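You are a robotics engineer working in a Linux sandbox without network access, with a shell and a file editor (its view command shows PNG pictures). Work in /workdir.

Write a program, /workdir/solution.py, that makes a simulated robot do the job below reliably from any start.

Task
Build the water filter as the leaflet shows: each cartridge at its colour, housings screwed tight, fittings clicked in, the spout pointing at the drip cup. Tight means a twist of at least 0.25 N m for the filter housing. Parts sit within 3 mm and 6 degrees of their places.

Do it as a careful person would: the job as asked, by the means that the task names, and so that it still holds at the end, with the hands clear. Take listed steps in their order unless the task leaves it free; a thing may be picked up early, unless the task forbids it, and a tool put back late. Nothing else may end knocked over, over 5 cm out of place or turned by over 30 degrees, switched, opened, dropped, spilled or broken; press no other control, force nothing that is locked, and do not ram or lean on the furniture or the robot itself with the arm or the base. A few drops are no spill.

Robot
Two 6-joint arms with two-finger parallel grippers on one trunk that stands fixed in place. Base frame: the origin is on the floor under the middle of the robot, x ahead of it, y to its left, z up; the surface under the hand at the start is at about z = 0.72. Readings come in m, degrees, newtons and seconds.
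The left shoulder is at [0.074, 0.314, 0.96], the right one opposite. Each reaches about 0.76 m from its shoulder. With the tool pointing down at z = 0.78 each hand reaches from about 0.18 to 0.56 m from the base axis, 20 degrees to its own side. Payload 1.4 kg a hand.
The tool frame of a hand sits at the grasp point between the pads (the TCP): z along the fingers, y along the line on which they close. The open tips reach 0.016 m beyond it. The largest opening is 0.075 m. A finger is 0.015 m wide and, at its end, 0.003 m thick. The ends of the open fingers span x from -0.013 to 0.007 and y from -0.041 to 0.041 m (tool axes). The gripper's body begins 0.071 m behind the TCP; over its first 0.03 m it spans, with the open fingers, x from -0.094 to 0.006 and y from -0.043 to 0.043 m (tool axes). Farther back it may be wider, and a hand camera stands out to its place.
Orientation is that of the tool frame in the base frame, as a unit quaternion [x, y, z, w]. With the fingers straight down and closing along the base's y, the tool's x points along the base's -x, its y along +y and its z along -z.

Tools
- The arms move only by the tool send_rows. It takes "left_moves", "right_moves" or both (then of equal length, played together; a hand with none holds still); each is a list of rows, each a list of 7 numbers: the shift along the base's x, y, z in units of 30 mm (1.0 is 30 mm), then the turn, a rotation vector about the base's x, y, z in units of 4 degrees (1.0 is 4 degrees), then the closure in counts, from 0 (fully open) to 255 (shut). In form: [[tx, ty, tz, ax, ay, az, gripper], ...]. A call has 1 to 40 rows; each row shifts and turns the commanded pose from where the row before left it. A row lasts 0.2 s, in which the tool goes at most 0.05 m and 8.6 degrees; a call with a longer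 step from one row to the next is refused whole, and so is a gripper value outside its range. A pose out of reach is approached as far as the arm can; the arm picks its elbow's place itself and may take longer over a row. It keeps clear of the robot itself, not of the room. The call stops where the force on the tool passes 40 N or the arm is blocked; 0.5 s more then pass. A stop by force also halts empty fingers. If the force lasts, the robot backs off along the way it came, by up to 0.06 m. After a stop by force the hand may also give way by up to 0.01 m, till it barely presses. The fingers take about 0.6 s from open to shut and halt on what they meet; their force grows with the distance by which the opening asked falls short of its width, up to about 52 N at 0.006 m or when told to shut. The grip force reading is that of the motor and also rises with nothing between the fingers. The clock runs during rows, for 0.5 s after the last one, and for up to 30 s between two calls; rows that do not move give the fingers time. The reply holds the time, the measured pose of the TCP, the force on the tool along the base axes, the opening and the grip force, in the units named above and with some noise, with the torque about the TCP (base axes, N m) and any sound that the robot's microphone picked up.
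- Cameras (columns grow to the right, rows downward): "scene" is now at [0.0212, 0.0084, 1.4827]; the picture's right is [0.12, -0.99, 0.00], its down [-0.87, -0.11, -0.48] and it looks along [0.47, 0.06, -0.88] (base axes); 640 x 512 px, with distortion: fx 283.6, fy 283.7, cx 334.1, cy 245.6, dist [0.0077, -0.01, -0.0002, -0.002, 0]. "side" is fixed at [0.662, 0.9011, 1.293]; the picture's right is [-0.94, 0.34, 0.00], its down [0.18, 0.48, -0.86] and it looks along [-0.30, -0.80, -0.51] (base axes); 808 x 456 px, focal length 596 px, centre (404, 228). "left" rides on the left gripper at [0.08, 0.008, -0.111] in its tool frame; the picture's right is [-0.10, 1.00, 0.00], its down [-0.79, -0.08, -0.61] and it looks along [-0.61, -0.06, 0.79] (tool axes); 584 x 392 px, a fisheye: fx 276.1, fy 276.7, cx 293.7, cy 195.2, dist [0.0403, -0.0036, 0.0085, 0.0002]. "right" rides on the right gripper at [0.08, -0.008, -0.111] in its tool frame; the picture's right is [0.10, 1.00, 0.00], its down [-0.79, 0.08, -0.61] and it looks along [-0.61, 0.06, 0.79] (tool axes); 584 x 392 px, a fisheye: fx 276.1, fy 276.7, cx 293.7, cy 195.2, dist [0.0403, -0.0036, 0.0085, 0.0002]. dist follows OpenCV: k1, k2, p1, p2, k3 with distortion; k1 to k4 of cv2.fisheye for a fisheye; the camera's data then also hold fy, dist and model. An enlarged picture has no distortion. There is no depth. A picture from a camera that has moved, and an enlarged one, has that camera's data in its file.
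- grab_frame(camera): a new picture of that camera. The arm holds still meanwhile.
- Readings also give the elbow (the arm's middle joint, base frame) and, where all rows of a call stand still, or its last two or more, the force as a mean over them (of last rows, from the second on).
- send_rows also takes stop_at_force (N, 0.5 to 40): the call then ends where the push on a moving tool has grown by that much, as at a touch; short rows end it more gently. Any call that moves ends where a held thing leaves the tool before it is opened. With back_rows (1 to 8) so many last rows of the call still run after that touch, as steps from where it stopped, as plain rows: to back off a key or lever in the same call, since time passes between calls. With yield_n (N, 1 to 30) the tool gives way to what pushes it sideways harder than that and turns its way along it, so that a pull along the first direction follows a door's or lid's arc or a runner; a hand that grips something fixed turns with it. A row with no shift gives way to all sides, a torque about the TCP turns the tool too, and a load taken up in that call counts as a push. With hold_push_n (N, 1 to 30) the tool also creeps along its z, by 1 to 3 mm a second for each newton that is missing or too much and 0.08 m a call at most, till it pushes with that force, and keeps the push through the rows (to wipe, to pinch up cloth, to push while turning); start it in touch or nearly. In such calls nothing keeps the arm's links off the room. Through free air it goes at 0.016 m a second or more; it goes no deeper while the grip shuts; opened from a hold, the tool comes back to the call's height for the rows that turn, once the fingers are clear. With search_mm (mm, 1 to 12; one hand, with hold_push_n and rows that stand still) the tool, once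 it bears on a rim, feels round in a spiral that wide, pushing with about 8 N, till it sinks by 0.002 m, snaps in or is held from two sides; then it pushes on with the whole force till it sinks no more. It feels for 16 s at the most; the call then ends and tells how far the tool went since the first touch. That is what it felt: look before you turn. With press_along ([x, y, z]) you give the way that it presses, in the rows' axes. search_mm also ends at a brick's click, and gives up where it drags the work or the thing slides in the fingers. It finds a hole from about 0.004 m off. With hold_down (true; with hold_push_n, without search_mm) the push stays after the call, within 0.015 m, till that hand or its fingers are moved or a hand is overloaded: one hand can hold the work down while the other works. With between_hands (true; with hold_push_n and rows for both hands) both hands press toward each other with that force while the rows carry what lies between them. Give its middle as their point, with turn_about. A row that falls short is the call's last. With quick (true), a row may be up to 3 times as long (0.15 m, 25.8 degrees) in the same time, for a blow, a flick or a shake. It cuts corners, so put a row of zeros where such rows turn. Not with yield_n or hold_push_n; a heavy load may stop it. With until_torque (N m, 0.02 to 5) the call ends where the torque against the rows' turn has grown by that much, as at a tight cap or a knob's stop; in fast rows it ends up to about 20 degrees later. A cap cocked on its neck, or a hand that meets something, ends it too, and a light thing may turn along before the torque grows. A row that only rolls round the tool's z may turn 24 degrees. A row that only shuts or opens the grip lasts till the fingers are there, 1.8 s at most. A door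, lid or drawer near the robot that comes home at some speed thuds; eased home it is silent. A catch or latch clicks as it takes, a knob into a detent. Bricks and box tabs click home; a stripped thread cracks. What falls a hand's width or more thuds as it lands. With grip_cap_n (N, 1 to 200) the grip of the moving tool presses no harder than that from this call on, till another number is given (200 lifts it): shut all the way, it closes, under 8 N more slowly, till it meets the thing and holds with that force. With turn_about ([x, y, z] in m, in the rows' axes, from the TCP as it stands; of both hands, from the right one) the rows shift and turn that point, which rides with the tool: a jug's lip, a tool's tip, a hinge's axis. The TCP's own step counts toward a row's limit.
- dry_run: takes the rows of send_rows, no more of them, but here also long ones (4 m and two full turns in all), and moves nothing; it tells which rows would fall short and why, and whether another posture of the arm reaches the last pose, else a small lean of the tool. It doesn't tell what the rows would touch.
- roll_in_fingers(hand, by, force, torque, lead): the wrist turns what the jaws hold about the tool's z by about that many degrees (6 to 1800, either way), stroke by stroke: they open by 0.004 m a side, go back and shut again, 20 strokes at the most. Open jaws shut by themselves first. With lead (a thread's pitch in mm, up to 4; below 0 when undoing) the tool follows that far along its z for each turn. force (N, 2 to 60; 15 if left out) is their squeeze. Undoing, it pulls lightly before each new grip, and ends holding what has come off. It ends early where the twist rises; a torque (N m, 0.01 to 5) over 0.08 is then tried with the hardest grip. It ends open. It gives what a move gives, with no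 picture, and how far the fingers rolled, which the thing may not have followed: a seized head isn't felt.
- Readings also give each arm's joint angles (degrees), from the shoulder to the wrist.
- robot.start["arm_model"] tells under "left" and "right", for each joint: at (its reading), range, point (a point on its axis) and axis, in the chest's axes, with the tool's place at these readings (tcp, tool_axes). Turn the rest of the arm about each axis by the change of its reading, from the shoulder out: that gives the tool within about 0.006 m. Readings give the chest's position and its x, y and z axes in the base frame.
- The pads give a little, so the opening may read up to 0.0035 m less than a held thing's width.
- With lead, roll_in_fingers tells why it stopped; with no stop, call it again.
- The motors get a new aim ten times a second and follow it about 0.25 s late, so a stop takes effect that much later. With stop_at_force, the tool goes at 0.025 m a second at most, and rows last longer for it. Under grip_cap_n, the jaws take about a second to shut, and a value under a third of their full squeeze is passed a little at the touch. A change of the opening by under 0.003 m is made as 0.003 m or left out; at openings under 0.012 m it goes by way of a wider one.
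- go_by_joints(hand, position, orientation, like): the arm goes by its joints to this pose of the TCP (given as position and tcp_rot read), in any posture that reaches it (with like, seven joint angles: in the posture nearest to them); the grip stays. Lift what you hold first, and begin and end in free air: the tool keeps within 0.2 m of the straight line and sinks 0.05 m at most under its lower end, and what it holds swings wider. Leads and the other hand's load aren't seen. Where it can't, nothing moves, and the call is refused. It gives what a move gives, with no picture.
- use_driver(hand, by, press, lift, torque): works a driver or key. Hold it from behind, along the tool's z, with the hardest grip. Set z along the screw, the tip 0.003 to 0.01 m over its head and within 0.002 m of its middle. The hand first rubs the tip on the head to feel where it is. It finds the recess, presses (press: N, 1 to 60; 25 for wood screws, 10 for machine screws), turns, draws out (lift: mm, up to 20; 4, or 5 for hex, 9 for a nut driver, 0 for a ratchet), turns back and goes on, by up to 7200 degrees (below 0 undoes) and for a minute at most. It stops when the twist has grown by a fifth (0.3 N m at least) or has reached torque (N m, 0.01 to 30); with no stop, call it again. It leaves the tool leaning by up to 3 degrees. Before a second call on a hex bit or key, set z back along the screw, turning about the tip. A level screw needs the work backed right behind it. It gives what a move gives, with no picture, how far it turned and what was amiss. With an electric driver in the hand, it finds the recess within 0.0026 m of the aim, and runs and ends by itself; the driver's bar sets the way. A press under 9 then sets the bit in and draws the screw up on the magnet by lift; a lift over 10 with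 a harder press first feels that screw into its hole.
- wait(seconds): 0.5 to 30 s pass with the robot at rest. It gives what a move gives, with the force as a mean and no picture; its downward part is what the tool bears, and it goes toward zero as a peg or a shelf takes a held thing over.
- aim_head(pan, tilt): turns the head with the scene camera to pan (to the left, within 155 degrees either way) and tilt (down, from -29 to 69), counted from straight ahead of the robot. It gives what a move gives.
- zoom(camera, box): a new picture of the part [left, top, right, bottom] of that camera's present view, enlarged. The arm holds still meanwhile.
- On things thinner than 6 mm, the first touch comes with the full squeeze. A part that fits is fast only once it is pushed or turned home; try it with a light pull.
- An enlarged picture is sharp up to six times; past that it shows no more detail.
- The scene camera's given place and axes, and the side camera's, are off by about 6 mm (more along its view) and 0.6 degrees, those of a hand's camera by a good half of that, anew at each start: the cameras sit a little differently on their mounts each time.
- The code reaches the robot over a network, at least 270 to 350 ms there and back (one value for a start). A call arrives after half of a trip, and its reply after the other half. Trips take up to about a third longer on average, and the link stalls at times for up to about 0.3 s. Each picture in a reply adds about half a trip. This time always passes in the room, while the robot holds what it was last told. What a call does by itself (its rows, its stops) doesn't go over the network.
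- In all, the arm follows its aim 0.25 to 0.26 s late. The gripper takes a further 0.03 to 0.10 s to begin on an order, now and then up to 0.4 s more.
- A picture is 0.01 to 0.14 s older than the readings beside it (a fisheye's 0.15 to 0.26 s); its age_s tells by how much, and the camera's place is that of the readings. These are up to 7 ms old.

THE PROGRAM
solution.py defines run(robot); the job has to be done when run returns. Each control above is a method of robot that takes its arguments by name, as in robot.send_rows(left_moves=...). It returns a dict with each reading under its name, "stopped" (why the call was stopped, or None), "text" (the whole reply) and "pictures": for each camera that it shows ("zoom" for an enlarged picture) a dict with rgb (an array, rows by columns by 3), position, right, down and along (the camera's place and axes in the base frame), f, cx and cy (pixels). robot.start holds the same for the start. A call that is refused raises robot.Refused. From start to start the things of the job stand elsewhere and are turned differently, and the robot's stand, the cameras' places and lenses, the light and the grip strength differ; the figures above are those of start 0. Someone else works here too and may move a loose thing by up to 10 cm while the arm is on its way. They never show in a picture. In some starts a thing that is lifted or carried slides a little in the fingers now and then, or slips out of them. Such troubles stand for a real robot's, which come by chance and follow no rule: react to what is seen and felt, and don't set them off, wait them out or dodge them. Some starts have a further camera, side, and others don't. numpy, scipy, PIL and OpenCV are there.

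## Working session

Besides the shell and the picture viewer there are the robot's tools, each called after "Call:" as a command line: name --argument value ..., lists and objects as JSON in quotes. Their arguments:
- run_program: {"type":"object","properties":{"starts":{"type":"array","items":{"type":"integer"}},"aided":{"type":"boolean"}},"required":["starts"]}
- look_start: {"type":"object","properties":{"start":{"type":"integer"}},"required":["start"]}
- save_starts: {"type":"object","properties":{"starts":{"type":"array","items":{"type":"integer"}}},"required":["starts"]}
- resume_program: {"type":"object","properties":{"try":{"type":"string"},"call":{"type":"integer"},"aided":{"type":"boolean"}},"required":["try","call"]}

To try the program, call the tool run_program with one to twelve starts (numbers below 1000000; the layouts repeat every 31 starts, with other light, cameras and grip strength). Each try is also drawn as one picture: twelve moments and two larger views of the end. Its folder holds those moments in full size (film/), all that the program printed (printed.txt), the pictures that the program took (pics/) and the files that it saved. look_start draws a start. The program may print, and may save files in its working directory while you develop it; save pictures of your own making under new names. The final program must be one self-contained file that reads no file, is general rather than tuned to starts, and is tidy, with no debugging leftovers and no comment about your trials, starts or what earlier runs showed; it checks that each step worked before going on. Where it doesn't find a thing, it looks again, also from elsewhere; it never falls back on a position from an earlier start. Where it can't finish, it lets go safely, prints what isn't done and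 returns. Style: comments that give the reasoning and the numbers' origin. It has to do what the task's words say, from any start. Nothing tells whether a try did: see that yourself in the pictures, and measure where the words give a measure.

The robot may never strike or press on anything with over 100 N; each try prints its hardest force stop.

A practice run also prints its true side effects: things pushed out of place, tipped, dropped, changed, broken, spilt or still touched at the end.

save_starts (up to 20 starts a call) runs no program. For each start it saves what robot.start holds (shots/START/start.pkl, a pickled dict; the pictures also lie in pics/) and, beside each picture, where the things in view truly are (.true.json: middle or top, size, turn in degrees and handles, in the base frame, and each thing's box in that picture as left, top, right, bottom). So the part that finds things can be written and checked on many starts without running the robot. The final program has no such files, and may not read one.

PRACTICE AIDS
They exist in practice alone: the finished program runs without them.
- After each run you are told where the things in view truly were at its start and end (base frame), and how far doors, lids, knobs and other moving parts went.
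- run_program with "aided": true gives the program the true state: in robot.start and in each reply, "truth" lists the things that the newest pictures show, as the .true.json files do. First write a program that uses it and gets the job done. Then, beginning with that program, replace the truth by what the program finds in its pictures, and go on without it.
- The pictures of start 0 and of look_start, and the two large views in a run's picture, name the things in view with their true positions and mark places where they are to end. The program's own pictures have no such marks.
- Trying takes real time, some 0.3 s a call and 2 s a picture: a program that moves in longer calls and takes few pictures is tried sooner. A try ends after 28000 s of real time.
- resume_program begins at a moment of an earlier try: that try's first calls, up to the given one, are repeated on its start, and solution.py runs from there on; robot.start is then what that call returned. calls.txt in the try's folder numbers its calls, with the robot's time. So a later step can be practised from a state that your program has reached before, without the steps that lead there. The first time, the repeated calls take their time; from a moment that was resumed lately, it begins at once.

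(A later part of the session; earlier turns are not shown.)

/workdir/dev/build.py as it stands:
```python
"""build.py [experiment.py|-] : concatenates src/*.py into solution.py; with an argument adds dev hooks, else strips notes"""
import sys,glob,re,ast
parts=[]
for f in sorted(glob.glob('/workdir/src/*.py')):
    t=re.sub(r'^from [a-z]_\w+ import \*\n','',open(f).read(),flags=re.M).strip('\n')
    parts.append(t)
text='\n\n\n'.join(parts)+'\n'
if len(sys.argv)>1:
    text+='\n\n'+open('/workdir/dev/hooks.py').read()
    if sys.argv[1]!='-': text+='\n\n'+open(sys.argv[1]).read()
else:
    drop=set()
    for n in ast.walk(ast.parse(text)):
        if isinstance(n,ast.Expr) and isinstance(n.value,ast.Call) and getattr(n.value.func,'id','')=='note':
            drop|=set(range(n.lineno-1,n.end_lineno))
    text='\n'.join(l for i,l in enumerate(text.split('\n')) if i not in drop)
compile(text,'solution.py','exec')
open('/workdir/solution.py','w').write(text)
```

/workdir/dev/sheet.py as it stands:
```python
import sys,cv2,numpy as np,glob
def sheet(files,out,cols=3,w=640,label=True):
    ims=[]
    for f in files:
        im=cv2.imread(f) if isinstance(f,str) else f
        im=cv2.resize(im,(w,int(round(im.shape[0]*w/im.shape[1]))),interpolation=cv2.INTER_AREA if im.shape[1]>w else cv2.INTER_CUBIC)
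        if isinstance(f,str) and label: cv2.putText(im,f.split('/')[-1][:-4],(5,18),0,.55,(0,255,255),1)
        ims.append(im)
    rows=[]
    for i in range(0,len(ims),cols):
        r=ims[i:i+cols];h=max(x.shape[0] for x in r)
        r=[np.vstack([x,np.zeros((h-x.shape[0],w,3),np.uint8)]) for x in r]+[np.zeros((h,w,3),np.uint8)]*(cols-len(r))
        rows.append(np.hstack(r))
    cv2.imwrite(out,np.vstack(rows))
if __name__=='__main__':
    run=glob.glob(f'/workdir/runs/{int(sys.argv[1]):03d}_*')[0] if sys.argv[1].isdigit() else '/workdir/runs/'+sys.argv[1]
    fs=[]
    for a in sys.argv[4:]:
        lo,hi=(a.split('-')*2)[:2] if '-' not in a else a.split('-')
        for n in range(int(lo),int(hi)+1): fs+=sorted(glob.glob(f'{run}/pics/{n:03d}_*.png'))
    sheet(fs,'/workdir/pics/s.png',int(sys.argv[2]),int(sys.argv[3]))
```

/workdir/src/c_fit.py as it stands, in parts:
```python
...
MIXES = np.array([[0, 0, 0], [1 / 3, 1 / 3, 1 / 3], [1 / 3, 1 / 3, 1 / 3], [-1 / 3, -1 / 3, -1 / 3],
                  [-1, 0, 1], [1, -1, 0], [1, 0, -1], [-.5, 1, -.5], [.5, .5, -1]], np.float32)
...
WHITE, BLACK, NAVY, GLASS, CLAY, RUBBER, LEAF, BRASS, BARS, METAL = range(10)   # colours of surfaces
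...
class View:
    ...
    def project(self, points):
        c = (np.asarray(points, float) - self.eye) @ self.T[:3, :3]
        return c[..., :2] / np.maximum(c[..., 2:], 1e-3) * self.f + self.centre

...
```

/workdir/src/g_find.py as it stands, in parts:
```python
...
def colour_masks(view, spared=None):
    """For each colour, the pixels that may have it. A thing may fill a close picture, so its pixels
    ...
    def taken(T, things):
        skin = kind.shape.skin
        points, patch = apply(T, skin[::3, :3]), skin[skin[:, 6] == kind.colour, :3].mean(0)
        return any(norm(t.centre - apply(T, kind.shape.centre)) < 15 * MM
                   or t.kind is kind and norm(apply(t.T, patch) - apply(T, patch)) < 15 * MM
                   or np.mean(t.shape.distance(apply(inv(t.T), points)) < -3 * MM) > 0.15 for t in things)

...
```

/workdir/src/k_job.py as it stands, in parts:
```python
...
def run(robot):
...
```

```bash
cd /workdir && ls runs | tail -30 | tr '\n' ' '; for r in runs/033_start0 runs/033_start13; do echo $r; grep -E "CHECKPOINT|END" $r/notes.txt | cut -c1-110 | head -40; done; ls -la --time-style=full-iso runs/033_start0/ck | head -30; nproc; free -g; df -h /workdir | tail -1
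```

```text
012_start16 012_start19 012_start2 012_start23 012_start3 012_start9 013_start0 014_start0 015_start0 016_start0 017_start0 018_start0 019_start0 020_start0 021_start0 022_start0 023_start0 024_start0 025_start0 026_start0 027_start0 028_start0 029_start4 030_start4 031_start0 031_start13 032_start0 032_start13 033_start0 033_start13 runs/033_start0
#0 0s CHECKPOINT wake cpu 0
#6 8s CHECKPOINT learn_arms cpu 0
#39 75s CHECKPOINT take_stock cpu 3
#76 113s CHECKPOINT order_seats cpu 65
#76 113s CHECKPOINT install seal ring -88 cpu 65
#95 187s CHECKPOINT install seal ring 88 cpu 67
#138 295s CHECKPOINT install seal ring 0 cpu 69
#168 368s CHECKPOINT install ceramic cartridge 88 cpu 71
#190 421s CHECKPOINT install carbon cartridge 0 cpu 72
#212 473s CHECKPOINT install sediment cartridge -88 cpu 73
#233 527s CHECKPOINT install spacer disc -88 cpu 74
#256 584s CHECKPOINT install spacer disc 0 cpu 76
#277 632s CHECKPOINT install spacer disc 88 cpu 78
#297 681s CHECKPOINT install housing 88 cpu 80
#337 789s CHECKPOINT screw housing 88 cpu 82
#2302 4226s CHECKPOINT install housing 0 cpu 115
#2332 4302s CHECKPOINT screw housing 0 cpu 116
#2471 4613s CHECKPOINT install housing -88 cpu 119
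#2539 4776s CHECKPOINT screw housing -88 cpu 127
#3328 6324s CHECKPOINT install drip cup -37 cpu 140
#3443 6621s CHECKPOINT install drip grid -37 cpu 149
#3472 6698s CHECKPOINT install inlet nipple -112 cpu 151
#3606 7028s CHECKPOINT <lambda> cpu 179
#3615 7028s END cpu 183
runs/033_start13
#0 0s CHECKPOINT wake cpu 0
#6 7s CHECKPOINT learn_arms cpu 0
#39 74s CHECKPOINT take_stock cpu 3
#76 111s CHECKPOINT order_seats cpu 59
#76 111s CHECKPOINT install seal ring 88 cpu 59
#95 185s CHECKPOINT install seal ring -88 cpu 60
#113 229s CHECKPOINT install seal ring 0 cpu 61
#152 320s CHECKPOINT install ceramic cartridge 88 cpu 63
#175 373s CHECKPOINT install carbon cartridge 0 cpu 65
#205 457s CHECKPOINT install sediment cartridge -88 cpu 67
#228 514s CHECKPOINT install spacer disc -88 cpu 68
#251 568s CHECKPOINT install spacer disc 0 cpu 69
#270 610s CHECKPOINT install spacer disc 88 cpu 70
#291 656s CHECKPOINT install housing 88 cpu 72
#347 802s CHECKPOINT screw housing 88 cpu 79
#1849 3613s CHECKPOINT install housing 0 cpu 104
#1901 3739s CHECKPOINT screw housing 0 cpu 109
#1989 3969s CHECKPOINT install housing -88 cpu 111
#2037 4090s CHECKPOINT screw housing -88 cpu 115
#2092 4246s CHECKPOINT install drip cup -37 cpu 116
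#2149 4382s CHECKPOINT install drip grid -37 cpu 119
#2170 4431s CHECKPOINT install inlet nipple -112 cpu 120
#2302 4752s CHECKPOINT <lambda> cpu 133
#2311 4752s END cpu 136
total 864
drwxr-xr-x 2 agent agent  4096 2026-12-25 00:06:27.504679878 +0000 .
drwxr-xr-x 6 agent agent  4096 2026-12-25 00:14:09.072696748 +0000 ..
-rw-r--r-- 1 agent agent 31121 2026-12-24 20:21:58.843581848 +0000 0000.pkl
-rw-r--r-- 1 agent agent 31518 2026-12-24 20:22:05.919575036 +0000 0006.pkl
-rw-r--r-- 1 agent agent 31625 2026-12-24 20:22:55.956189697 +0000 0039.pkl
-rw-r--r-- 1 agent agent 37203 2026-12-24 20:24:35.771290465 +0000 0076.pkl
-rw-r--r-- 1 agent agent 37209 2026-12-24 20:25:18.001492858 +0000 0095.pkl
-rw-r--r-- 1 agent agent 37212 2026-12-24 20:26:47.525611101 +0000 0138.pkl
-rw-r--r-- 1 agent agent 37219 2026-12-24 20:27:53.439518853 +0000 0168.pkl
-rw-r--r-- 1 agent agent 37223 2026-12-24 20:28:35.459798948 +0000 0190.pkl
-rw-r--r-- 1 agent agent 37229 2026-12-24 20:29:22.672339254 +0000 0212.pkl
-rw-r--r-- 1 agent agent 37234 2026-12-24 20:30:14.891537861 +0000 0233.pkl
-rw-r--r-- 1 agent agent 37239 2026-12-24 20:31:07.904198692 +0000 0256.pkl
-rw-r--r-- 1 agent agent 37244 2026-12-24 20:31:53.717564031 +0000 0277.pkl
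-rw-r--r-- 1 agent agent 37250 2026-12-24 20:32:48.544211355 +0000 0297.pkl
-rw-r--r-- 1 agent agent 37254 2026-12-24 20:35:32.127674573 +0000 0337.pkl
-rw-r--r-- 1 agent agent 37253 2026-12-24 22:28:22.856464799 +0000 2302.pkl
-rw-r--r-- 1 agent agent 37259 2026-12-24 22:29:47.604467896 +0000 2332.pkl
-rw-r--r-- 1 agent agent 37260 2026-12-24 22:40:13.152229379 +0000 2471.pkl
-rw-r--r-- 1 agent agent 37265 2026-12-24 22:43:39.692380678 +0000 2539.pkl
-rw-r--r-- 1 agent agent 37264 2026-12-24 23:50:10.560644172 +0000 3328.pkl
-rw-r--r-- 1 agent agent 37269 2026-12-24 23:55:25.672858642 +0000 3443.pkl
-rw-r--r-- 1 agent agent 37274 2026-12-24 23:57:10.060948530 +0000 3472.pkl
-rw-r--r-- 1 agent agent 37372 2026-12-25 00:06:27.509176433 +0000 3606.pkl
2
               total        used        free      shared  buff/cache   available
Mem:               3           0           3           0           0           3
Swap:              0           0           0
/dev/vda        252G  5.4G   76G   7% /
```

```bash
cd /workdir && for d in runs/012_start*; do echo -n "$d "; ls -l --time-style=+%H:%M:%S $d | awk 'NR>1{printf "%s=%s ", $7,$6}'; echo; done | cut -c1-200; free -m; cat dev/det.py; /usr/bin/time -v python3 dev/det.py 0 2>&1 | grep -E "Maximum res|Elapsed"
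```

```text
runs/012_start0 calls.txt=00:00:00 film=16:23:50 film.png=00:00:00 log.pkl=16:23:26 pics=16:23:24 printed.txt=16:21:01 solution.py=16:18:23 
runs/012_start1 calls.txt=00:00:00 film=16:21:10 film.png=00:00:00 log.pkl=16:21:01 pics=16:20:59 printed.txt=16:19:11 solution.py=16:18:27 
runs/012_start11 calls.txt=00:00:00 film=16:21:03 film.png=00:00:00 log.pkl=16:20:54 pics=16:20:52 printed.txt=16:18:24 solution.py=16:18:24 
runs/012_start12 calls.txt=00:00:00 film=16:19:52 film.png=00:00:00 log.pkl=16:19:38 pics=16:19:37 printed.txt=16:17:09 solution.py=16:17:09 
runs/012_start13 calls.txt=00:00:00 film=16:21:02 film.png=00:00:00 log.pkl=16:20:52 pics=16:20:50 printed.txt=16:18:27 solution.py=16:18:26 
runs/012_start15 calls.txt=00:00:00 film=16:19:37 film.png=00:00:00 log.pkl=16:19:22 pics=16:19:21 printed.txt=16:17:04 solution.py=16:17:04 
runs/012_start16 calls.txt=00:00:00 film=16:20:28 film.png=00:00:00 log.pkl=16:20:13 pics=16:20:11 printed.txt=16:17:43 solution.py=16:17:43 
runs/012_start19 calls.txt=00:00:00 film=16:20:28 film.png=00:00:00 log.pkl=16:20:14 pics=16:20:11 printed.txt=16:17:39 solution.py=16:17:38 
runs/012_start2 calls.txt=00:00:00 film=16:20:28 film.png=00:00:00 log.pkl=16:20:16 pics=16:20:14 printed.txt=16:19:49 solution.py=16:17:42 
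runs/012_start23 calls.txt=00:00:00 film=16:19:47 film.png=00:00:00 log.pkl=16:19:33 pics=16:19:31 printed.txt=16:17:08 solution.py=16:17:07 
runs/012_start3 calls.txt=00:00:00 film=16:20:32 film.png=00:00:00 log.pkl=16:20:19 pics=16:20:17 printed.txt=16:19:54 solution.py=16:17:43 
runs/012_start9 calls.txt=00:00:00 film=16:19:46 film.png=00:00:00 log.pkl=16:19:32 pics=16:19:30 printed.txt=16:17:07 solution.py=16:17:06 
               total        used        free      shared  buff/cache   available
Mem:            3984         362        3374          13         483        3622
Swap:              0           0           0
import sys;sys.path[:0]=['/workdir/dev']
from off import *
import off,time
def load(s):
    L=pickle.load(open(f'/workdir/runs/012_start{s}/log.pkl','rb'));V=[]
    for d in L['views']:
        v=View(d['pic'],d['T']);V.append(v)
        for k in (1,-1):
            px=v.project(apply(d['tcp'],(FINGER*[1,k,1]+Y*k*37.5)*MM));cv2.fillConvexPoly(v.free,cv2.convexHull(px.astype(np.int32)),0)
        v.free=cv2.erode(v.free,np.ones((21,21),np.uint8))
    return L,V
def overlay(V,things,path,sel=None,px=360,cols=5):
    ims=[]
    for v in V if sel is None else [V[i] for i in sel]:
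        im=v.rgb[...,::-1].copy()
        for t in things:
            cover([v],[u for u in things if u is not t and u.kind is not TABLE_TOP]);o=Outline(v,t.shape,t.T,most=150)
            for u in o.pixels: cv2.circle(im,tuple(u.round().astype(int).tolist()),2,(0,255,255),-1)
        ims.append(cv2.resize(im,(px,px),interpolation=cv2.INTER_AREA))
    while len(ims)%cols: ims.append(ims[0]*0)
    cv2.imwrite(path,np.vstack([np.hstack(ims[i:i+cols]) for i in range(0,len(ims),cols)]))

def detect(L,V):
    job=object.__new__(Job);job.world=World();job.base=Thing(BASE,L['base']@BASE.rests[0]);job.world.things.append(job.base)
    job.survey=lambda scatter=0: V if scatter==0 else 1/0
    t0=time.time()
    try: job.take_stock()
    except ZeroDivisionError: print('INCOMPLETE',[kind.name for kind, count in STOCK + [(SPOUT, 1)] if len(job.world.of_kind(kind)) < count],len(job.world.screens))
    return job,time.time()-t0
if __name__=='__main__':
    if len(sys.argv)>2: off.note=lambda *a:a[0]=="find" and .4<a[2]<.65 and print(*a)
    for s in sys.argv[1:]:
        L,V=load(s);job,tt=detect(L,V);err=[];known=job.world.things
        for t in L['truth']:
            d=[apply(k.T,k.shape.centre)-t['centre'] for k in known if k.kind.name in t['name']]
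            err.append(round(min(map(norm,d))/MM) if d else None)
        print(s,err,round(tt),'rack',len(job.world.of_kind(RACK)),flush=True)
        overlay(V,known+job.world.screens[:1],f'/tmp/det{s}.jpg')
        job.survey=None
        off._P(open(f'/tmp/det{s}.pkl','wb')).dump((0,job))
```

```bash
cd /workdir && cat src/c_fit.py | head -120; cat /sys/fs/cgroup/memory.max 2>/dev/null
```

```text
from a_geom import *

# ----------------------------------------------------------------------------------------------
# Fitting a known shape to the edges in a picture
# ----------------------------------------------------------------------------------------------
# Edges are looked for in log RGB, where a step is the same under any light or colour cast. Each
# edge of a shape names the mix of channels that is higher on its inner side; ANY takes both signs.
NONE, ANY, BRIGHT, DARK, BLUE, RED, ORANGE, GREEN, YELLOW = range(9)
MIXES = np.array([[0, 0, 0], [1 / 3, 1 / 3, 1 / 3], [1 / 3, 1 / 3, 1 / 3], [-1 / 3, -1 / 3, -1 / 3],
                  [-1, 0, 1], [1, -1, 0], [1, 0, -1], [-.5, 1, -.5], [.5, .5, -1]], np.float32)
HALF_STEP = 0.15    # a step of this height counts half as much as a perfect one
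WHITE, BLACK, NAVY, GLASS, CLAY, RUBBER, LEAF, BRASS, BARS, METAL = range(10)   # colours of surfaces


class Shape:
    """Edges and solids of a thing in its own frame; all lengths are given in mm."""

    def __init__(self, spacing=3.0, pitch=12.0, stretch=(0, 0)):
        self.spacing, self.pitch = spacing, pitch   # between edge points, and between skin points
        self.stretch = np.array([*stretch, 0])
        self.rows = []      # point, tangent, inner side, two face normals, mix as outline / as crease
        self.flanks = []    # rings on round walls: their outline depends on the viewpoint
        self.boxes = []
        self.drums = []
        self.skin = []      # point, normal and colour of places on the solids
        self.clarity = 1.0  # the share of its edges that a good picture shows
        self.twins = []     # displacements at which most of its edges meet others of them

    def edge(self, points, tangent, inner, face1, face2, outline, crease):
        columns = [np.broadcast_to(np.asarray(a, float), points.shape)
                   for a in (points * MM, tangent, inner, face1, face2)]
        self.rows.append(np.hstack(columns + [np.tile([outline, crease], (len(points), 1))]))

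    def line(self, p, q, face1, face2, outline, crease=NONE, inner=None):
        p, q = np.array(p, float), np.array(q, float)
        n = max(2, int(round(norm(q - p) / self.spacing)))
        points = p + (np.arange(n)[:, None] + 0.5) / n * (q - p)
        inner = -(np.array(face1) + face2) if inner is None else inner
        self.edge(points, unit(q - p), inner, face1, face2, outline, crease)

    def patch(self, x0, x1, y0, y1, z, mix):
        """A coloured rectangle on a level face."""
        for p, q, inner in (((x0, y0), (x1, y0), Y), ((x0, y1), (x1, y1), -Y),
                            ((x0, y0), (x0, y1), X), ((x1, y0), (x1, y1), -X)):
            self.line((*p, z), (*q, z), Z, Z, NONE, mix, inner)

    def rim(self, r, z, face1, face2, outline, crease, inner, at=(0, 0)):
        """A circle between two faces; their normals and the inner side are (radial, axial) pairs.
        With a stretch, its quarters are pulled apart into a rectangle with round corners."""
        n = 4 * max(2, int(round(np.pi / 2 * r / self.spacing)))
        a = (np.arange(n) + 0.5) * 2 * np.pi / n
        radial = np.stack([np.cos(a), np.sin(a), 0 * a], 1)
        centres = np.sign(radial) * self.stretch
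        for out in (X, Y, -X, -Y):
            side = np.abs(np.cross(Z, out)) * self.stretch
            count = int(round(2 * norm(side) / self.spacing))
            radial = np.vstack([radial, np.tile(out, (count, 1))])
            centres = np.vstack([centres, out * self.stretch + np.outer(np.linspace(-1, 1, count), side)])
        face1, face2, inner = (v[0] * radial + v[1] * Z for v in (face1, face2, inner))
        self.edge([*at, z] + centres + r * radial, np.cross(Z, radial), inner, face1, face2, outline, crease)

    def top_rim(self, r, z, wall, outline, crease, at=(0, 0)):
        """The rim of a top face, outer (wall 1) or inner (wall -1); the mixes are those of the top."""
        self.rim(r, z, (0, 1), (wall, 0), outline, crease, (-wall, 0), at)

    def band(self, r, z, mix, toward):
        """A change of colour round a wall; the mix lies above (toward 1) or below (-1) it."""
        self.rim(r, z, (1, 0), (1, 0), NONE, mix, (0, toward))

    def flank(self, p, q, r0, r1, mix):
        """A round wall between two points of its axis."""
        p, q = np.array(p, float), np.array(q, float)
        n = max(2, int(round(norm(q - p) / self.spacing)))
        for s in (np.arange(n) + 0.5) / n:
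            self.flanks.append([*(p + s * (q - p)) * MM, *unit(q - p), (r0 + s * (r1 - r0)) * MM, mix])

    def lathe(self, mix, *profile):
        """The outline of a turned profile of (r, z) points that has the material on its left."""
        points = np.array(profile, float)
        normals = unit(np.diff(points, axis=0))[:, ::-1] * [1, -1]
        for (r, z), before, after in zip(points[1:], normals, normals[1:]):
            if before[0] * after[1] > before[1] * after[0]:
                self.rim(r, z, before, after, mix, NONE, -(before + after))
        for (r0, z0), (r1, z1), normal in zip(points, points[1:], normals):
            if normal[0] > 0.9 and z1 - z0 > 2 and not self.stretch.any():
                self.flank((0, 0, z0), (0, 0, z1), r0, r1, mix)
            elif normal[0] > 0.9 and z1 - z0 > 2:
                for a in np.arange(15, 360, 30) * DEG:
                    before, out, after = (rot(Z * (a + k * 15 * DEG)) @ X for k in (-1, 0, 1))
                    foot = np.sign(out) * self.stretch + r0 * out
                    self.line(foot + Z * z0, foot + Z * z1, before, after, mix)

    def outline_box(self, x, y, z0, z1, mix, corner=0.0):
        """The outline of an upright box with half widths x and y, leaving out its round corners."""
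        for s in (1, -1):
            for z, cap in ((z0, -Z), (z1, Z)):
                self.line((corner - x, s * y, z), (x - corner, s * y, z), cap, s * Y, mix)
                self.line((s * x, corner - y, z), (s * x, y - corner, z), cap, s * X, mix)
            for t in (1, -1):
                u, v = s * (x - 0.3 * corner), t * (y - 0.3 * corner)
                self.line((u, v, z0), (u, v, z1), s * X, t * Y, mix)

    def box(self, low, high, colour=None):
        low, high = np.array(low, float), np.array(high, float)
        self.boxes.append((low * MM, high * MM))
        if colour is not None:
            for axis in range(3):
                for end, sign in ((low, -1), (high, 1)):
                    ticks = [[end[k]] if k == axis else self.ticks(low[k], high[k]) for k in range(3)]
                    self.paint(np.stack(np.meshgrid(*ticks), -1).reshape(-1, 3), sign * np.eye(3)[axis], colour)

    def drum(self, r, z0, z1, colour=None, bore=0.0, at=(0, 0)):
        self.drums.append((*np.multiply([*at, bore, r, z0, z1], MM), colour != GLASS))
        if colour is not None:
            circles = [(r, z, 1, 0) for z in self.ticks(z0, z1)]
            circles += [(s, z, 0, up) for s in self.ticks(bore, r) for z, up in ((z0, -1), (z1, 1))]
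            for s, z, out, up in circles:
                a = np.linspace(0, 2 * np.pi, max(3, int(6.3 * s / self.pitch)), endpoint=False)
                radial = np.stack([np.cos(a), np.sin(a), 0 * a], 1)
                self.paint([*at, z] + s * radial, out * radial + up * Z, colour)
```

```bash
cd /workdir && sed -n 150,215p src/c_fit.py; python3 - <<'E'
import subprocess,resource
subprocess.run(['python3','dev/det.py','0'],stdout=subprocess.DEVNULL)
print(resource.getrusage(resource.RUSAGE_CHILDREN).ru_maxrss/1024,'MB')
E
```

```text
        d = points - eye
        d = np.where(np.abs(d) < 1e-9, 1e-9, d)
        hidden = np.zeros(len(points), bool)
        for low, high in self.boxes:
            t0, t1 = (low - grow - eye) / d, (high + grow - eye) / d
            enter, leave = np.minimum(t0, t1).max(1), np.maximum(t0, t1).min(1)
            hidden |= (enter < leave) & (enter < 1) & (leave > 0)
        a = d[:, 0] ** 2 + d[:, 1] ** 2
        for x, y, bore, r, z0, z1, opaque in self.drums:
            if not (opaque or glass):
                continue
            hollow = bore > r / 2       # a thin wall counts as the surface along its middle
            ox, oy = eye[0] - x, eye[1] - y
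            b = ox * d[:, 0] + oy * d[:, 1]
            square = b * b - a * (ox * ox + oy * oy - ((r + bore) / 2 if hollow else r + grow) ** 2)
            root = np.sqrt(np.maximum(square, 0))
            t0, t1 = (-b - root) / a, (-b + root) / a
            s0, s1 = (z0 - grow - eye[2]) / d[:, 2], (z1 + grow - eye[2]) / d[:, 2]
            s0, s1 = np.maximum(np.minimum(s0, s1), 0), np.minimum(np.maximum(s0, s1), 1)
            if hollow:
                hidden |= (square > 0) & (((t0 > s0) & (t0 < s1)) | ((t1 > s0) & (t1 < s1)))
            else:
                hidden |= (square > 0) & (np.maximum(t0, s0) < np.minimum(t1, s1))
        return hidden

    def seen_from(self, eye):
        """Points, tangents, inner sides and mixes of the edges, and which of them face the eye."""
        rows = self.rows
        toward = unit(eye - rows[:, :3])
        facing = [(toward * rows[:, k:k + 3]).sum(1) for k in (9, 12)]
        both = (facing[0] > 0.12) & (facing[1] > 0.12)
        one = facing[0] * facing[1] < 0
        mix = np.where(both, rows[:, 16], np.where(one, rows[:, 15], NONE))
        parts = [(rows[:, :3], rows[:, 3:6], rows[:, 6:9], mix)]
        if len(self.flanks):
            centre, axis, r, mix = np.split(self.flanks, [3, 6, 7], axis=1)
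            across = eye - centre
            across -= axis * (across * axis).sum(1, keepdims=True)
            cosine = np.minimum(r / np.linalg.norm(across, axis=1, keepdims=True), 1)
            across = unit(across)
            for side in (1, -1):
                out = across * cosine + side * np.cross(axis, across) * np.sqrt(1 - cosine ** 2)
                parts.append((centre + r * out, axis, -out, mix[:, 0]))
        points, tangents, inner, mix = (np.concatenate(c) for c in zip(*parts))
        end_on = np.abs((unit(points - eye) * tangents).sum(1)) > 0.95
        shown = (mix != NONE) & ~end_on & ~self.hides(eye, points, -0.5 * MM, glass=True)
        return points, tangents, inner, mix.astype(int), shown


class View:
    """An undistorted picture and the pose (right, down, along) of its camera."""

    def __init__(self, picture, T):
        self.rgb = picture["rgb"]
        self.f = picture["f"]
        self.centre = np.array([picture["cx"], picture["cy"]]) - 0.5
        self.size = np.array(self.rgb.shape[1::-1])
        self.T = T
        self.covers = []    # (shape, pose, margin) of what may stand in front of other things
        self.free = np.ones(self.rgb.shape[:2], np.uint8)       # zero where the fingers are
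        self.log = np.log(self.rgb.astype(np.float32) + 12)     # the offset tames noise in the dark
        self.slopes, self.masks = {}, {}

    @property
    def eye(self):
        return self.T[:3, 3]
560.921875 MB
```

```bash
cd /workdir && sed -n 215,360p src/c_fit.py; grep -n "\.log\b\|\.rgb\b\|slopes" src/*.py | cut -c1-140; python3 - <<'E'
import resource,sys
sys.path[:0]=['/workdir/dev']
import off
print(resource.getrusage(resource.RUSAGE_SELF).ru_maxrss/1024,'MB at import')
E
```

```text
        return self.T[:3, 3]

    def project(self, points):
        c = (np.asarray(points, float) - self.eye) @ self.T[:3, :3]
        return c[..., :2] / np.maximum(c[..., 2:], 1e-3) * self.f + self.centre

    def rays(self, pixels):
        xy = (np.asarray(pixels, float) - self.centre) / self.f
        return np.concatenate([xy, np.ones_like(xy[..., :1])], -1) @ self.T[:3, :3].T

    def at_height(self, pixels, z):
        d = self.rays(pixels)
        return self.eye + d * (z - self.eye[2]) / np.minimum(d[..., 2:], -0.02)

    def shows(self, points, margin=2):
        """Which points lie in the picture with nothing known in front of them."""
        u = self.project(points)
        shown = np.all((u > margin) & (u < self.size - 1 - margin), axis=1)
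        shown[shown] = self.free[tuple(np.clip(u[shown], 0, self.size - 1)[:, ::-1].astype(int).T)] > 0
        for shape, T, grow in self.covers:
            back = inv(T)
            shown[shown] = ~shape.hides(apply(back, self.eye), apply(back, points[shown]), grow)
        return shown

    def slope(self, level):
        """Gradients at a level of the image pyramid, scaled to read as the height of a step."""
        if level not in self.slopes:
            image = self.log
            for _ in range(level):
                image = cv2.pyrDown(image)
            image = cv2.GaussianBlur(image, (0, 0), 0.8)
            self.slopes[level] = [cv2.Sobel(image, -1, i, 1 - i, scale=0.4) for i in (1, 0)]
        return self.slopes[level]


class Outline:
    """The edges of a shape as a view should show them, and how a nudge of the shape moves them."""

    def __init__(self, view, shape, T, most=400):
        points, tangents, inner, mix, shown = shape.seen_from(apply(inv(T), view.eye))
        points = apply(T, points)
        self.possible = int(shown.sum())
        shown[shown] = view.shows(points[shown])
        self.index = np.flatnonzero(shown)
        self.count = len(self.index)
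        if self.count > most:
            self.index = self.index[np.linspace(0, self.count - 1, most).astype(int)]
        points, self.mix = points[self.index], mix[self.index]
        self.view = view
        self.pixels = view.project(points)
        R = view.T[:3, :3]
        depth = (points - view.eye) @ R[:, 2]
        xy = (self.pixels - view.centre) / view.f
        move = (R.T[None, :2] - xy[:, :, None] * R[:, 2]) * (view.f / depth)[:, None, None]
        along, inward = (np.einsum("nij,nj->ni", move, v[self.index] @ T[:3, :3].T)
                         for v in (tangents, inner))
        normal = unit(along)[:, ::-1] * [1, -1]
        self.normal = normal * np.where((normal * inward).sum(1) < 0, -1, 1)[:, None]
        # The shapes are good to about 0.2 mm, which is more than a pixel in a close view.
        self.grain = max(1.0, 0.2 * MM * view.f / np.median(depth)) if self.count else 1.0
        self.motion = np.concatenate([move, np.cross((points - T[:3, 3])[:, None], move)], 2)

    def steps(self, pixels, level):
        """Height of the expected step at the given places (one row of them for each edge point)."""
        grid = (pixels / 2 ** level).astype(np.float32)
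        mixes = MIXES[self.mix]
        step = sum(np.einsum("nkc,nc->nk", cv2.remap(g, grid, None, cv2.INTER_LINEAR),
                             mixes * self.normal[:, i:i + 1].astype(np.float32))
                   for i, g in enumerate(self.view.slope(level)))
        return np.where((self.mix == ANY)[:, None], np.abs(step), np.maximum(step, 0))

    def match(self, reach):
        """Distance to the best edge across each edge point, and how clear that edge is."""
        level = int(np.clip(np.log2(reach / 4), 0, 3))
        offsets = np.linspace(-reach - 2 ** level, reach + 2 ** level, 25)
        step = self.steps(self.pixels[:, None] + offsets[:, None] * self.normal[:, None], level)
        peak = (step[:, 1:-1] >= step[:, :-2]) & (step[:, 1:-1] > step[:, 2:])
        clear = step[:, 1:-1] / (step[:, 1:-1] + HALF_STEP) * peak
        k = np.argmax(clear * np.exp(-(offsets[1:-1] / reach) ** 2), axis=1)
        n = np.arange(len(k))
        left, top, right = step[n, k], step[n, k + 1], step[n, k + 2]
        between = np.clip(0.5 * (left - right) / np.minimum(left - 2 * top + right, -1e-6), -1, 1)
        return offsets[k + 1] + between * (offsets[1] - offsets[0]), clear[n, k]


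class Fit:
    """A fitted pose T with its covariance; `support` is the share of edges found where it puts them."""

    def __init__(self, T, cov, support=0.0, count=0, share=0.0):
        self.T, self.cov, self.support, self.count, self.share = T, cov, support, count, share


def search(view, shape, T, cov):
    """Coarse stage of a fit: random nudges drawn ever closer round the best ones so far."""
    draw = np.random.default_rng(0)
    prior, information = T, inv(cov)
    for _ in range(7):
        outline = Outline(view, shape, T, most=120)
        if outline.count < 8:
            break
        width = np.sqrt(np.einsum("nia,ab,nib->", outline.motion, cov, outline.motion) / len(outline.mix))
        if width < 1.5:
            break
        nudges = draw.standard_normal((500, 6)) @ np.linalg.cholesky(cov).T
        nudges[0] = 0
        pixels = outline.pixels[:, None] + (outline.motion @ nudges.T).transpose(0, 2, 1)
        step = outline.steps(pixels, int(np.clip(np.log2(width / 3), 0, 3)))
        total = nudges + difference(T, prior)
        score = (step / (step + 2 * HALF_STEP)).mean(0) - 0.002 * ((total @ information) * total).sum(1)
        best = nudges[np.argsort(-score)[:12]]
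        T = nudged(T, best[:3].mean(0))
        cov = 0.2 * cov + 0.8 * np.cov(best.T)
    return T


def fit(view, shape, prior, cov):
    """The pose near the prior (uncertain by cov) at which the shape's edges meet those of the picture."""
    found = refine(view, shape, search(view, shape, prior, cov), prior, cov)
    return max([found] + [refine(view, shape, found.T @ twin, prior, cov) for twin in shape.twins],
               key=lambda f: f.support)


def refine(view, shape, T, prior, cov):
    """Fine stage of a fit: robust least squares on the distances to the nearest edges."""
    information = inv(cov)
    for reach in (6, 4, 3, 2, 2):
        outline = Outline(view, shape, T)
        if outline.count < 8:
            return Fit(prior, cov)
        reach *= outline.grain
        gap, clear = outline.match(reach)
        J = np.einsum("ni,nia->na", outline.normal, outline.motion)
        away = difference(T, prior)
        d = np.zeros(6)
        for _ in range(4):
            # Neighbouring points err together, so all of them count as about 60 readings to 0.5 px.
            weight = clear / (1 + ((gap - J @ d) / (0.35 * reach)) ** 2) * min(1, 60 / len(gap))
            weight /= (0.5 * outline.grain) ** 2
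            total = (J.T * weight) @ J + information
            d = np.linalg.solve(total, (J.T * weight) @ gap - information @ away)
        T = nudged(T, d)
    found = (np.abs(gap - J @ d) < 1.2 * outline.grain) & (clear > 0.25)
    return Fit(T, inv(total), float(found.mean()) / shape.clarity, outline.count, outline.count / outline.possible)
src/c_fit.py:203:        self.rgb = picture["rgb"]
src/c_fit.py:206:        self.size = np.array(self.rgb.shape[1::-1])
src/c_fit.py:209:        self.free = np.ones(self.rgb.shape[:2], np.uint8)       # zero where the fingers are
src/c_fit.py:210:        self.log = np.log(self.rgb.astype(np.float32) + 12)     # the offset tames noise in the dark
src/c_fit.py:211:        self.slopes, self.masks = {}, {}
src/c_fit.py:241:        if level not in self.slopes:
src/c_fit.py:242:            image = self.log
src/c_fit.py:246:            self.slopes[level] = [cv2.Sobel(image, -1, i, 1 - i, scale=0.4) for i in (1, 0)]
src/c_fit.py:247:        return self.slopes[level]
src/g_find.py:15:        log, plain = cv2.GaussianBlur(view.log, (0, 0), 1), view.free.copy()
src/g_find.py:46:    return max(0.0, float(np.exp(np.log(shares + 0.03).mean()) - 0.03)) if len(shares) else 1.0
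86.078125 MB at import
```

```bash
cd /workdir && ./e <<'E'
sub('c', """        self.log = np.log(self.rgb.astype(np.float32) + 12)     # the offset tames noise in the dark
        self.slopes, self.masks = {}, {}
""", """        self.slopes, self.colours = {}, None

    @property
    def log(self):
        return np.log(self.rgb.astype(np.float32) + 12)     # the offset tames noise in the dark
""")
sub('c', """        \"\"\"Gradients at a level of the image pyramid, scaled to read as the height of a step.\"\"\"""",
 """        \"\"\"Gradients at a level of the image pyramid, scaled to read as the height of a step in 4096ths.\"\"\"""")
sub('c', "[cv2.Sobel(image, -1, i, 1 - i, scale=0.4) for i in (1, 0)]", "[cv2.Sobel(image, -1, i, 1 - i, scale=0.4 * 4096).astype(np.int16) for i in (1, 0)]")
sub('c', "        mixes = MIXES[self.mix]\n", "        mixes = MIXES[self.mix] / 4096\n")
sub('g', '''def colour_masks(view, spared=None):
    """For each colour, the pixels that may have it. A thing may fill a close picture, so its pixels
    can be spared when the table's grey is taken."""
    if not view.masks:''', '''def colour_map(view, spared=None):
    """For each pixel, one bit for each colour that it may have. A thing may fill a close picture, so
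    its pixels can be spared when the table's grey is taken."""
    if view.colours is None:''')
sub('g', """        view.masks = {colour: mask & (view.free > 0) for colour, mask in masks.items()}
    return view.masks""", """        view.colours = sum(mask.astype(np.uint16) << colour for colour, mask in masks.items()) * view.free
    return view.colours""")
sub('g', """    colours, masks = skin[shown, 6], colour_masks(view, view.project(points))
    shares = np.array([mask[v, u][colours == c].mean() for c, mask in masks.items() if np.any(colours == c)])
""", """    colours, seen = skin[shown, 6].astype(int), colour_map(view, view.project(points))[v, u]
    shares = np.array([(seen[colours == c] >> c & 1).mean() for c in set(colours) - {METAL}])
""")
sub('g', "mask = colour_masks(view)[kind.colour].astype(np.uint8)", "mask = (colour_map(view) >> kind.colour & 1).astype(np.uint8)")
E
grep -n "colour_masks\|\.masks" src/*.py dev/*.py | head; python3 dev/build.py - && python3 - <<'E'
import subprocess,resource
print(subprocess.run(['python3','dev/det.py','0'],capture_output=True,text=True).stdout[-200:])
print(resource.getrusage(resource.RUSAGE_CHILDREN).ru_maxrss/1024,'MB')
E
```

```text
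004 [0.32 0.07 0.72] 99.37977492504243 [(0.71, 99), (0.46, 100), (0.71, 99), (0.72, 99), (0.5, 100), (0.41, 100), (0.72, 99), (0.47, 100)]
0 [0, 0, 1, 4, 1, 2, 3, 1, 2, 4, 1, 2, 4, 2, 4, 2] 67 rack 1

334.97265625 MB
```

```bash
cd /workdir && cat src/d_shapes.py
```

```text
from b_kin import *
from c_fit import *

# ----------------------------------------------------------------------------------------------
# The things of the job. Sizes (mm) are those at which the edges meet close pictures of them.
# ----------------------------------------------------------------------------------------------
TABLE = 0.72
COLLAR_X, COLLAR_Y, DECK, COLLAR_TOP, POST_TOP = (-88, 0, 88), 30, 35.3, 52.9, 59.9
SOCKET_Y, SHELF, FRAME_X, FRAME_Y, FRAME_TOP = -49.9, 13.5, -37, -50.55, 18.6
SOCKETS = {"nipple": (-112, 32.05, 5.25), "spout": (45, 44.05, 6.25), "knob": (112, 32.05, 5.25)}  # x, top, bore
STEM, SPOUT_STEM, CAP_TOP, PIN_TOP, BLOCK_TOP, RACK_TOP = 14, 18.2, 105, 115, 23.1, 12


def base_shape():
    s = Shape(3, 20)
    for x, mix, colour in zip(COLLAR_X, (BLUE, DARK, ORANGE), (NAVY, BLACK, CLAY)):
        s.patch(x - 24, x + 24, -16.4, -3.3, DECK + 0.7, mix)
        s.paint(np.array([[x + u, v, DECK] for u in range(-18, 19, 4) for v in (-13, -10, -7)]), Z, colour)
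        s.top_rim(20.95, COLLAR_TOP, -1, BRIGHT, BRIGHT, (x, COLLAR_Y))
        s.top_rim(3.64, POST_TOP, 1, NONE, BRIGHT, (x, COLLAR_Y))
        s.drum(24.1, DECK, COLLAR_TOP, bore=20.8, at=(x, COLLAR_Y))
        s.drum(5, DECK, POST_TOP - 1, at=(x, COLLAR_Y))
    for x, top, bore in SOCKETS.values():
        s.top_rim(bore, top - 1, -1, BRIGHT, BRIGHT, (x, SOCKET_Y))
        s.top_rim(10.9, top, 1, ANY, BRIGHT, (x, SOCKET_Y))
        s.flank((x, SOCKET_Y, SHELF + 3), (x, SOCKET_Y, top), 10.9, 10.9, DARK)
        s.drum(10.9, SHELF, top - 1, at=(x, SOCKET_Y))
    s.spacing = 6
    s.line((-135, 79.6, 34), (135, 79.6, 34), Z, Y, BRIGHT)
    s.line((-135, -79.7, 12.9), (135, -79.7, 12.9), Z, -Y, BRIGHT)
    middle = np.array([FRAME_X, FRAME_Y, FRAME_TOP])
    for k in (1, -1):
        s.line((k * 139.5, -15, 34), (k * 139.5, 75, 34), Z, k * X, BRIGHT)
        s.line((k * 139.5, -75, 12.9), (k * 139.5, -25, 12.9), Z, k * X, BRIGHT)
        s.line(middle + (k * 40.1, -22, 0), middle + (k * 40.1, 22, 0), Z, -k * X, BRIGHT, BRIGHT, k * X)
        s.line(middle + (-36, k * 25.7, 0), middle + (36, k * 25.7, 0), Z, -k * Y, BRIGHT, BRIGHT, k * Y)
    s.paint(np.array([[x, y, z] for x in range(-130, 131, 20) for y, z in ((70, DECK), (-65, SHELF))]), Z, WHITE)
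    s.box((-139, -20, 0), (139, 79, DECK))
    s.box((-139, -79, 0), (139, 0, SHELF - 1))
    return s.close()


def ring_shape():
    s = Shape(2.5, 8)
    s.lathe(RED, (24.4, 3.15), (24.4, .85), (25.25, 0), (27.7, 0), (28.55, .85), (28.55, 3.15), (27.7, 4),
            (25.25, 4), (24.4, 3.15), (24.4, .85))
    s.drum(28.5, 0, 4, RUBBER, bore=24.4)
    return s.close()


def cartridge_shape(mix, colour):
    s = Shape(2.5)
    s.flank((0, 0, 7), (0, 0, 98), 18.2, 18.2, mix)
    s.band(18.2, 7, mix, 1)
    s.band(18.8, 97.9, mix, -1)
    s.top_rim(18.85, CAP_TOP, 1, ANY, ANY)
    s.rim(18.8, 0, (0, -1), (1, 0), ANY, NONE, (-1, 1))
    s.flank((0, 0, CAP_TOP + 1), (0, 0, PIN_TOP - 2), 4.85, 4.85, ANY)
    s.top_rim(3.7, PIN_TOP, 1, NONE, BRIGHT)
    s.drum(18, 0, 7)
    s.drum(18, 7, 98, colour)
    s.drum(18.7, 98, CAP_TOP, WHITE)
    s.drum(4.3, CAP_TOP, PIN_TOP)
    return s.close()


def disc_shape():
    s = Shape(2, 9)
    s.lathe(GREEN, (0, 0), (21.95, 0), (22.75, .8), (22.75, 9), (21.95, 9.8), (0, 9.8))
    s.top_rim(5.6, 9.3, -1, BRIGHT, BRIGHT)
    s.drum(22.75, 0, 9.3, LEAF, bore=5.6)
    return s.close()


def housing_shape():
    s = Shape(3, 14)
    s.lathe(BLUE, (24.8, 0), (28.65, 0), (28.65, 22.7), (26.7, 22.7))
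    s.lathe(BLUE, (26.7, 24), (26.7, 110), (26.2, 119), (23.2, 125), (17, 129), (0, 130))
    s.rim(24.8, 0, (0, -1), (-1, 0), NONE, BRIGHT, (1, 0))
    s.top_rim(28.65, 22.7, 1, NONE, ANY)
    s.drum(26.7, 22, 116, GLASS)
    s.drum(22, 116, 129, GLASS)
    s.pitch, s.clarity = 7, 0.8
    s.drum(28.6, 0, 21.8, NAVY, bore=24.8)
    return s.close()


def cup_shape():
    s = Shape(2.5, stretch=(35.1, 20.6))
    s.lathe(DARK, (-5, 0), (1.2, 0), (2.55, .36), (3.55, 1.35), (3.9, 2.7), (3.9, 18.7), (3.35, 20), (2.05, 20.55),
            (-5, 20.55))
    for k in (1, -1):
        s.line((-33, k * 21.75, 20.05), (33, k * 21.75, 20.05), Z, -k * Y, BRIGHT, BRIGHT, k * Y)
        s.line((k * 36.6, -19, 20.05), (k * 36.6, 19, 20.05), Z, -k * X, BRIGHT, BRIGHT, k * X)
        s.box((-37, k * 23 - 1.4, 1), (37, k * 23 + 1.4, 19.5), BLACK)
        s.box((k * 37.6 - 1.4, -22.5, 1), (k * 37.6 + 1.4, 22.5, 19.5), BLACK)
    s.twins = [pose(None, way * k * MM) for way in (X, Y) for k in (4, -4)]
    return s.close()


def grid_shape():
    s = Shape(3.1)
    bars = np.linspace(-33.05, 33.05, 8)
    for k in (1, -1):
        s.line((-35, k * 20.4, 12), (35, k * 20.4, 12), Z, k * Y, BRIGHT, BRIGHT, -k * Y)
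        s.line((-35, k * 20.4, 0), (35, k * 20.4, 0), -Z, k * Y, ANY)
        s.line((k * 2.95, -8, 25.9), (k * 2.95, 8, 25.9), Z, k * X, ANY, BRIGHT, -k * X)
        s.line((-2, k * 8.9, 25.9), (2, k * 8.9, 25.9), Z, k * Y, ANY, BRIGHT, -k * Y)
        for x in bars:
            s.line((x + k * 1.94, -16, 11.85), (x + k * 1.94, 16, 11.85), Z, k * X, BRIGHT, BRIGHT, -k * X)
        for x in bars[:-1]:
            s.line((x + 3, k * 16.7, 12), (x + 6.4, k * 16.7, 12), Z, -k * Y, BRIGHT, BRIGHT, k * Y)
        s.box((-35, k * 18.4 - 2, 0), (35, k * 18.4 + 2, 12), METAL)
    s.box((-35, -17, 9), (35, 17, 11.8), BARS)
    s.box((-2.95, -8.9, 12), (2.95, 8.9, 25.9))
    s.twins = [pose(None, X * k * (bars[1] - bars[0]) * MM) for k in (1, -1)]
    return s.close()


def stem(s, r, length):
    """The stem of a fitting; its shoulder is the fitting's origin."""
    s.lathe(ANY, (0, -length), (r - 1, -length), (r, 1 - length), (r, -0.5))
    s.drum(r - 0.3, 0.3 - length, 0, METAL)


def knob_shape():
    s = Shape(1.5, 7)
    stem(s, 5, STEM)
    s.lathe(BLUE, (5, 0), (13.93, 0), (13.93, 18.9), (11.6, 22.2), (0, 22.2))
    s.drum(13.93, 0, 18.9, NAVY)
    s.drum(11.6, 18.9, 22.2, NAVY)
    return s.close()


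def nipple_shape():
    s = Shape(1.5, 6)
    stem(s, 5, STEM)
    s.lathe(YELLOW, (5, 0), (9.7, 0), (9.7, 22), (5.65, 25), (5.65, 30), (6.7, 31), (4.7, 37.8), (0, 37.8))
    s.drum(9.7, 0, 22, BRASS)
    s.drum(5.3, 22, 37.6, BRASS)
    return s.close()


def spout_shape():
    """The outlet lies along x."""
    s = Shape(2)
    stem(s, 6.15, SPOUT_STEM)
    bend = [(28.4 - 28.4 * np.cos(a), 0, 85 + 28.4 * np.sin(a)) for a in np.linspace(0, np.pi, 13)]
    path = [(0, 0, 28)] + bend + [(56.8, 0, 70)]
    for p, q in zip(path, path[1:]):
        s.flank(p, q, 4.7, 4.7, ANY)
    s.rim(9.7, 22.6, (0.7, 0.7), (1, 0), ANY, ANY, (-1, 0))
    s.flank((0, 0, 1), (0, 0, 21), 9.7, 9.7, ANY)
    s.rim(9.7, 0, (0, -1), (1, 0), ANY, NONE, (-1, 1))
    s.drum(9.7, 0, 22.6, METAL)
    s.drum(4.7, 22.6, 88, METAL)
    s.drum(4.7, 70, 88, METAL, at=(56.8, 0))
    for p in bend[1::2]:
        s.box(np.subtract(p, 3.5), np.add(p, 3.5), METAL)
    s.clarity = 0.85
    return s.close()


def block_shape():
    s = Shape(4)
    for k in (1, -1):
        s.line((-98.4, k * 20, BLOCK_TOP), (98.4, k * 20, BLOCK_TOP), Z, k * Y, ANY, BRIGHT, -k * Y)
        s.line((k * 98.4, -20, BLOCK_TOP), (k * 98.4, 20, BLOCK_TOP), Z, k * X, ORANGE, BRIGHT, -k * X)
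        s.top_rim(5.55, BLOCK_TOP, -1, BRIGHT, BRIGHT, (k * 75.3, 0))
    s.outline_box(100.2, 30, 0, 2.8, ORANGE)
    s.box((-98.4, -20, 0), (98.4, 20, BLOCK_TOP), CLAY)
    s.box((-100.2, -30, 0), (100.2, 30, 2.8))
    s.twins = [pose(None, X * k * MM) for k in (-20, -10, 10, 20)]
    return s.close()


def rack_shape():
    s = Shape(6)
    s.outline_box(124, 17.5, 0, 4, ORANGE)
    s.box((-124, -17.5, 0), (124, 17.5, 4), CLAY)
    for k in (1, -1):
        s.patch(-124, 124, 12 * k - 3, 12 * k + 3, 12, BRIGHT)
        s.box((-124, 12 * k - 3, 4), (124, 12 * k + 3, 12))
    return s.close()


def leaflet_shape():
    """The board stands along z and faces -x; its stand is behind it."""
    s = Shape(8, 40)
    for p, q, out in (((-211, 1), (211, 1), -Z), ((-211, 302), (211, 302), Z),
                      ((-211, 1), (-211, 302), -Y), ((211, 1), (211, 302), Y)):
        s.line((0, *p), (0, *q), -X, -X, NONE, BRIGHT, -out)
    s.paint(np.array([[0, y, z] for y in range(-200, 201, 40) for z in (5, 105, 295)]), -X, WHITE)
    s.box((0, -211, 0), (60, 211, 302))
    return s.close()


def table_shape():
    """Its origin is the front corner by the side wall; the gaps at the walls look dark."""
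    s = Shape(8)
    for p, q, inner in (((0, 0), (580, 0), Y), ((0, 0), (0, 1000), X), ((580, 0), (580, 1000), -X)):
        s.line((*p, 0), (*q, 0), Z, Z, NONE, BRIGHT, inner)
    s.box((0, 0, -30), (580, 2000, 0))
    return s.close()


def finger_shape(opening):
    """Edges of the fingers that their own camera sees, in the tool frame."""
    s = Shape(1.5)
    h, face = opening / MM / 2 + 0.3, (0.6, 0, -0.8)
    for k in (1, -1):
        for p, q, inner in (((-9.1, 0, 13), (-32.1, 0, -20), k * Y), ((5.6, 3.23, 12), (7.6, 5.52, -10), -k * Y),
                            ((7.6, 9.49, -22), (8.6, 16.78, -42), -k * Y), ((5, 0.8, 16), (5, 2.05, 16), -Z)):
            s.line(*((x, k * (h + y), z) for x, y, z in (p, q)), face, face, NONE, DARK, inner)
    s.box((-30, -1, -60), (-28, 1, -58))
    return s.close()


# Grips are poses of the TCP in the thing's frame. The pads' place that takes the thing lies at the
# very tip for low things and deeper for tall ones, which need a long line of contact.
TIP, PAD = np.array([-1.5, 0, 11]) * MM, np.array([-4, 0, 1]) * MM


class Grip:
    """cost: how ill it suits the final placing; infinite if it only serves to move the thing about."""

    def __init__(self, point, width, lean, bearing=0, anchor=TIP, cost=0.0, roll=0):
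        R = attitude(bearing * DEG, lean * DEG, roll * DEG)
        self.T = pose(R, np.multiply(point, MM) - R @ anchor)
        self.width, self.cost = width * MM, cost


def low_grips(x, y, z, width, bearing=0, cost=0.0):
    """Grips at any useful lean whose fingertips reach down to height z."""
    return [Grip((x, y, z + 5 * np.cos(lean * DEG) + 6 * abs(np.sin(lean * DEG))), width, lean, bearing, cost=cost)
            for lean in range(-20, 61, 10)]


def side_grips(heights, width, anchor, least=np.inf):
    """Grips across a round thing that stands or lies. Under a lean of `least` the camera would not
    see past the thing to where it is to go. Leans near 55 suit both a lying and a standing thing."""
    return [Grip((0, 0, z), width, lean, anchor=anchor,
                 cost=max(0, (least + 20 - lean) / 30) if least <= lean <= 90 else np.inf)
            for z in heights for lean in (-130, -110, -90, -70, -50, -20, 0, 20, 30, 40, 50, 55, 60, 70, 80, 90, 110, 130)]


def end_grips(low, high):
    """Grips on the two ends of a short thing, for when its sides are barred."""
    return [Grip((0, 0, (low + high) / 2), high - low, 90, cost=np.inf, roll=roll) for roll in (90, -90)]


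def standing(height=0.0):
    return pose(None, Z * height * MM)


def lying(radius):
    return pose(spin(1, np.pi / 2), Z * radius * MM)


class Kind:
    """colour: that by which it is spotted; rests: the ways it can lie on the table; turns: how many
    turns about its z look alike; squeeze and weight in N."""

    def __init__(self, name, shape, colour=None, rests=(), turns=1, grips=(), squeeze=0.0, weight=0.1):
        self.name, self.shape, self.colour, self.rests = name, shape, colour, rests
        self.grips, self.squeeze, self.weight = grips, squeeze, weight
        self.turns = poses(spin(2, np.arange(turns) * 2 * np.pi / turns), np.zeros(3))
        self.round = turns == ROUND


ROUND = 36
TABLE_TOP = Kind("table", table_shape())
LEAFLET = Kind("leaflet", leaflet_shape(), rests=[pose(spin(1, 28 * DEG))])
BASE = Kind("base", base_shape(), NAVY, [standing(0.7)])
BLOCK = Kind("block", block_shape(), CLAY, [standing()], 2)
RACK = Kind("rack", rack_shape(), CLAY, [standing()], 2)
# A ring squashes at the lightest squeeze across it, so it is taken by its wall.
RING = Kind("seal ring", ring_shape(), RUBBER, [standing()], ROUND,
            low_grips(0, 26.5, 0.7, 4.1) + low_grips(0, -26.5, 0.7, 4.1), 20)
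CARTRIDGES = [Kind(name + " cartridge", cartridge_shape(mix, colour), colour, [standing(), lying(18.7)], ROUND,
                   side_grips((60, 80), 36, PAD, 30), 25, 1.0)
              for name, mix, colour in (("sediment", BLUE, NAVY), ("carbon", DARK, BLACK), ("ceramic", ORANGE, CLAY))]
DISC = Kind("spacer disc", disc_shape(), LEAF, [standing()], ROUND, low_grips(0, 0, 2, 45.5), 20)
HOUSING = Kind("housing", housing_shape(), NAVY, [standing(), lying(28.65)], ROUND,
               side_grips((75, 100), 53.4, PAD, 40) + side_grips((45, 90), 53.4, TIP), 25, 1.0)
CUP = Kind("drip cup", cup_shape(), BLACK, [standing()], 2,
           low_grips(0, 0, 9, 49) + low_grips(0, 22.9, 8, 3.2, cost=0.3) + low_grips(0, -22.9, 8, 3.2, cost=0.3)
           + low_grips(37.5, 0, 8, 3.2, 90, 0.3) + low_grips(-37.5, 0, 8, 3.2, 90, 0.3), 12)
GRID = Kind("drip grid", grid_shape(), BARS, [standing()], 2,
            low_grips(0, 0, 15, 5.9, 90) + low_grips(0, 0, 15, 17.8, cost=0.4), 20)
KNOB = Kind("knob", knob_shape(), NAVY, [lying(13.93), pose(spin(1, np.pi), Z * 22.2 * MM)], ROUND,
            side_grips([12], 27.9, TIP, 20) + side_grips([-9], 10, TIP) + end_grips(-STEM, 22.2), 45)
NIPPLE = Kind("inlet nipple", nipple_shape(), BRASS, [lying(10)], ROUND,
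              side_grips([15], 20, TIP, 20) + side_grips([-9], 10, TIP) + end_grips(-STEM, 38), 45)
SPOUT = Kind("spout", spout_shape(), None, [], 1,
             [Grip((0, 0, z), 9.8, lean, bearing, PAD, cost + abs(np.sin(bearing * DEG)) / 2)
              for z, cost in ((50, 0), (75, 0.1), (92, 0.6)) for lean in range(-20, 71, 10) for bearing in range(0, 360, 30)], 50)
```

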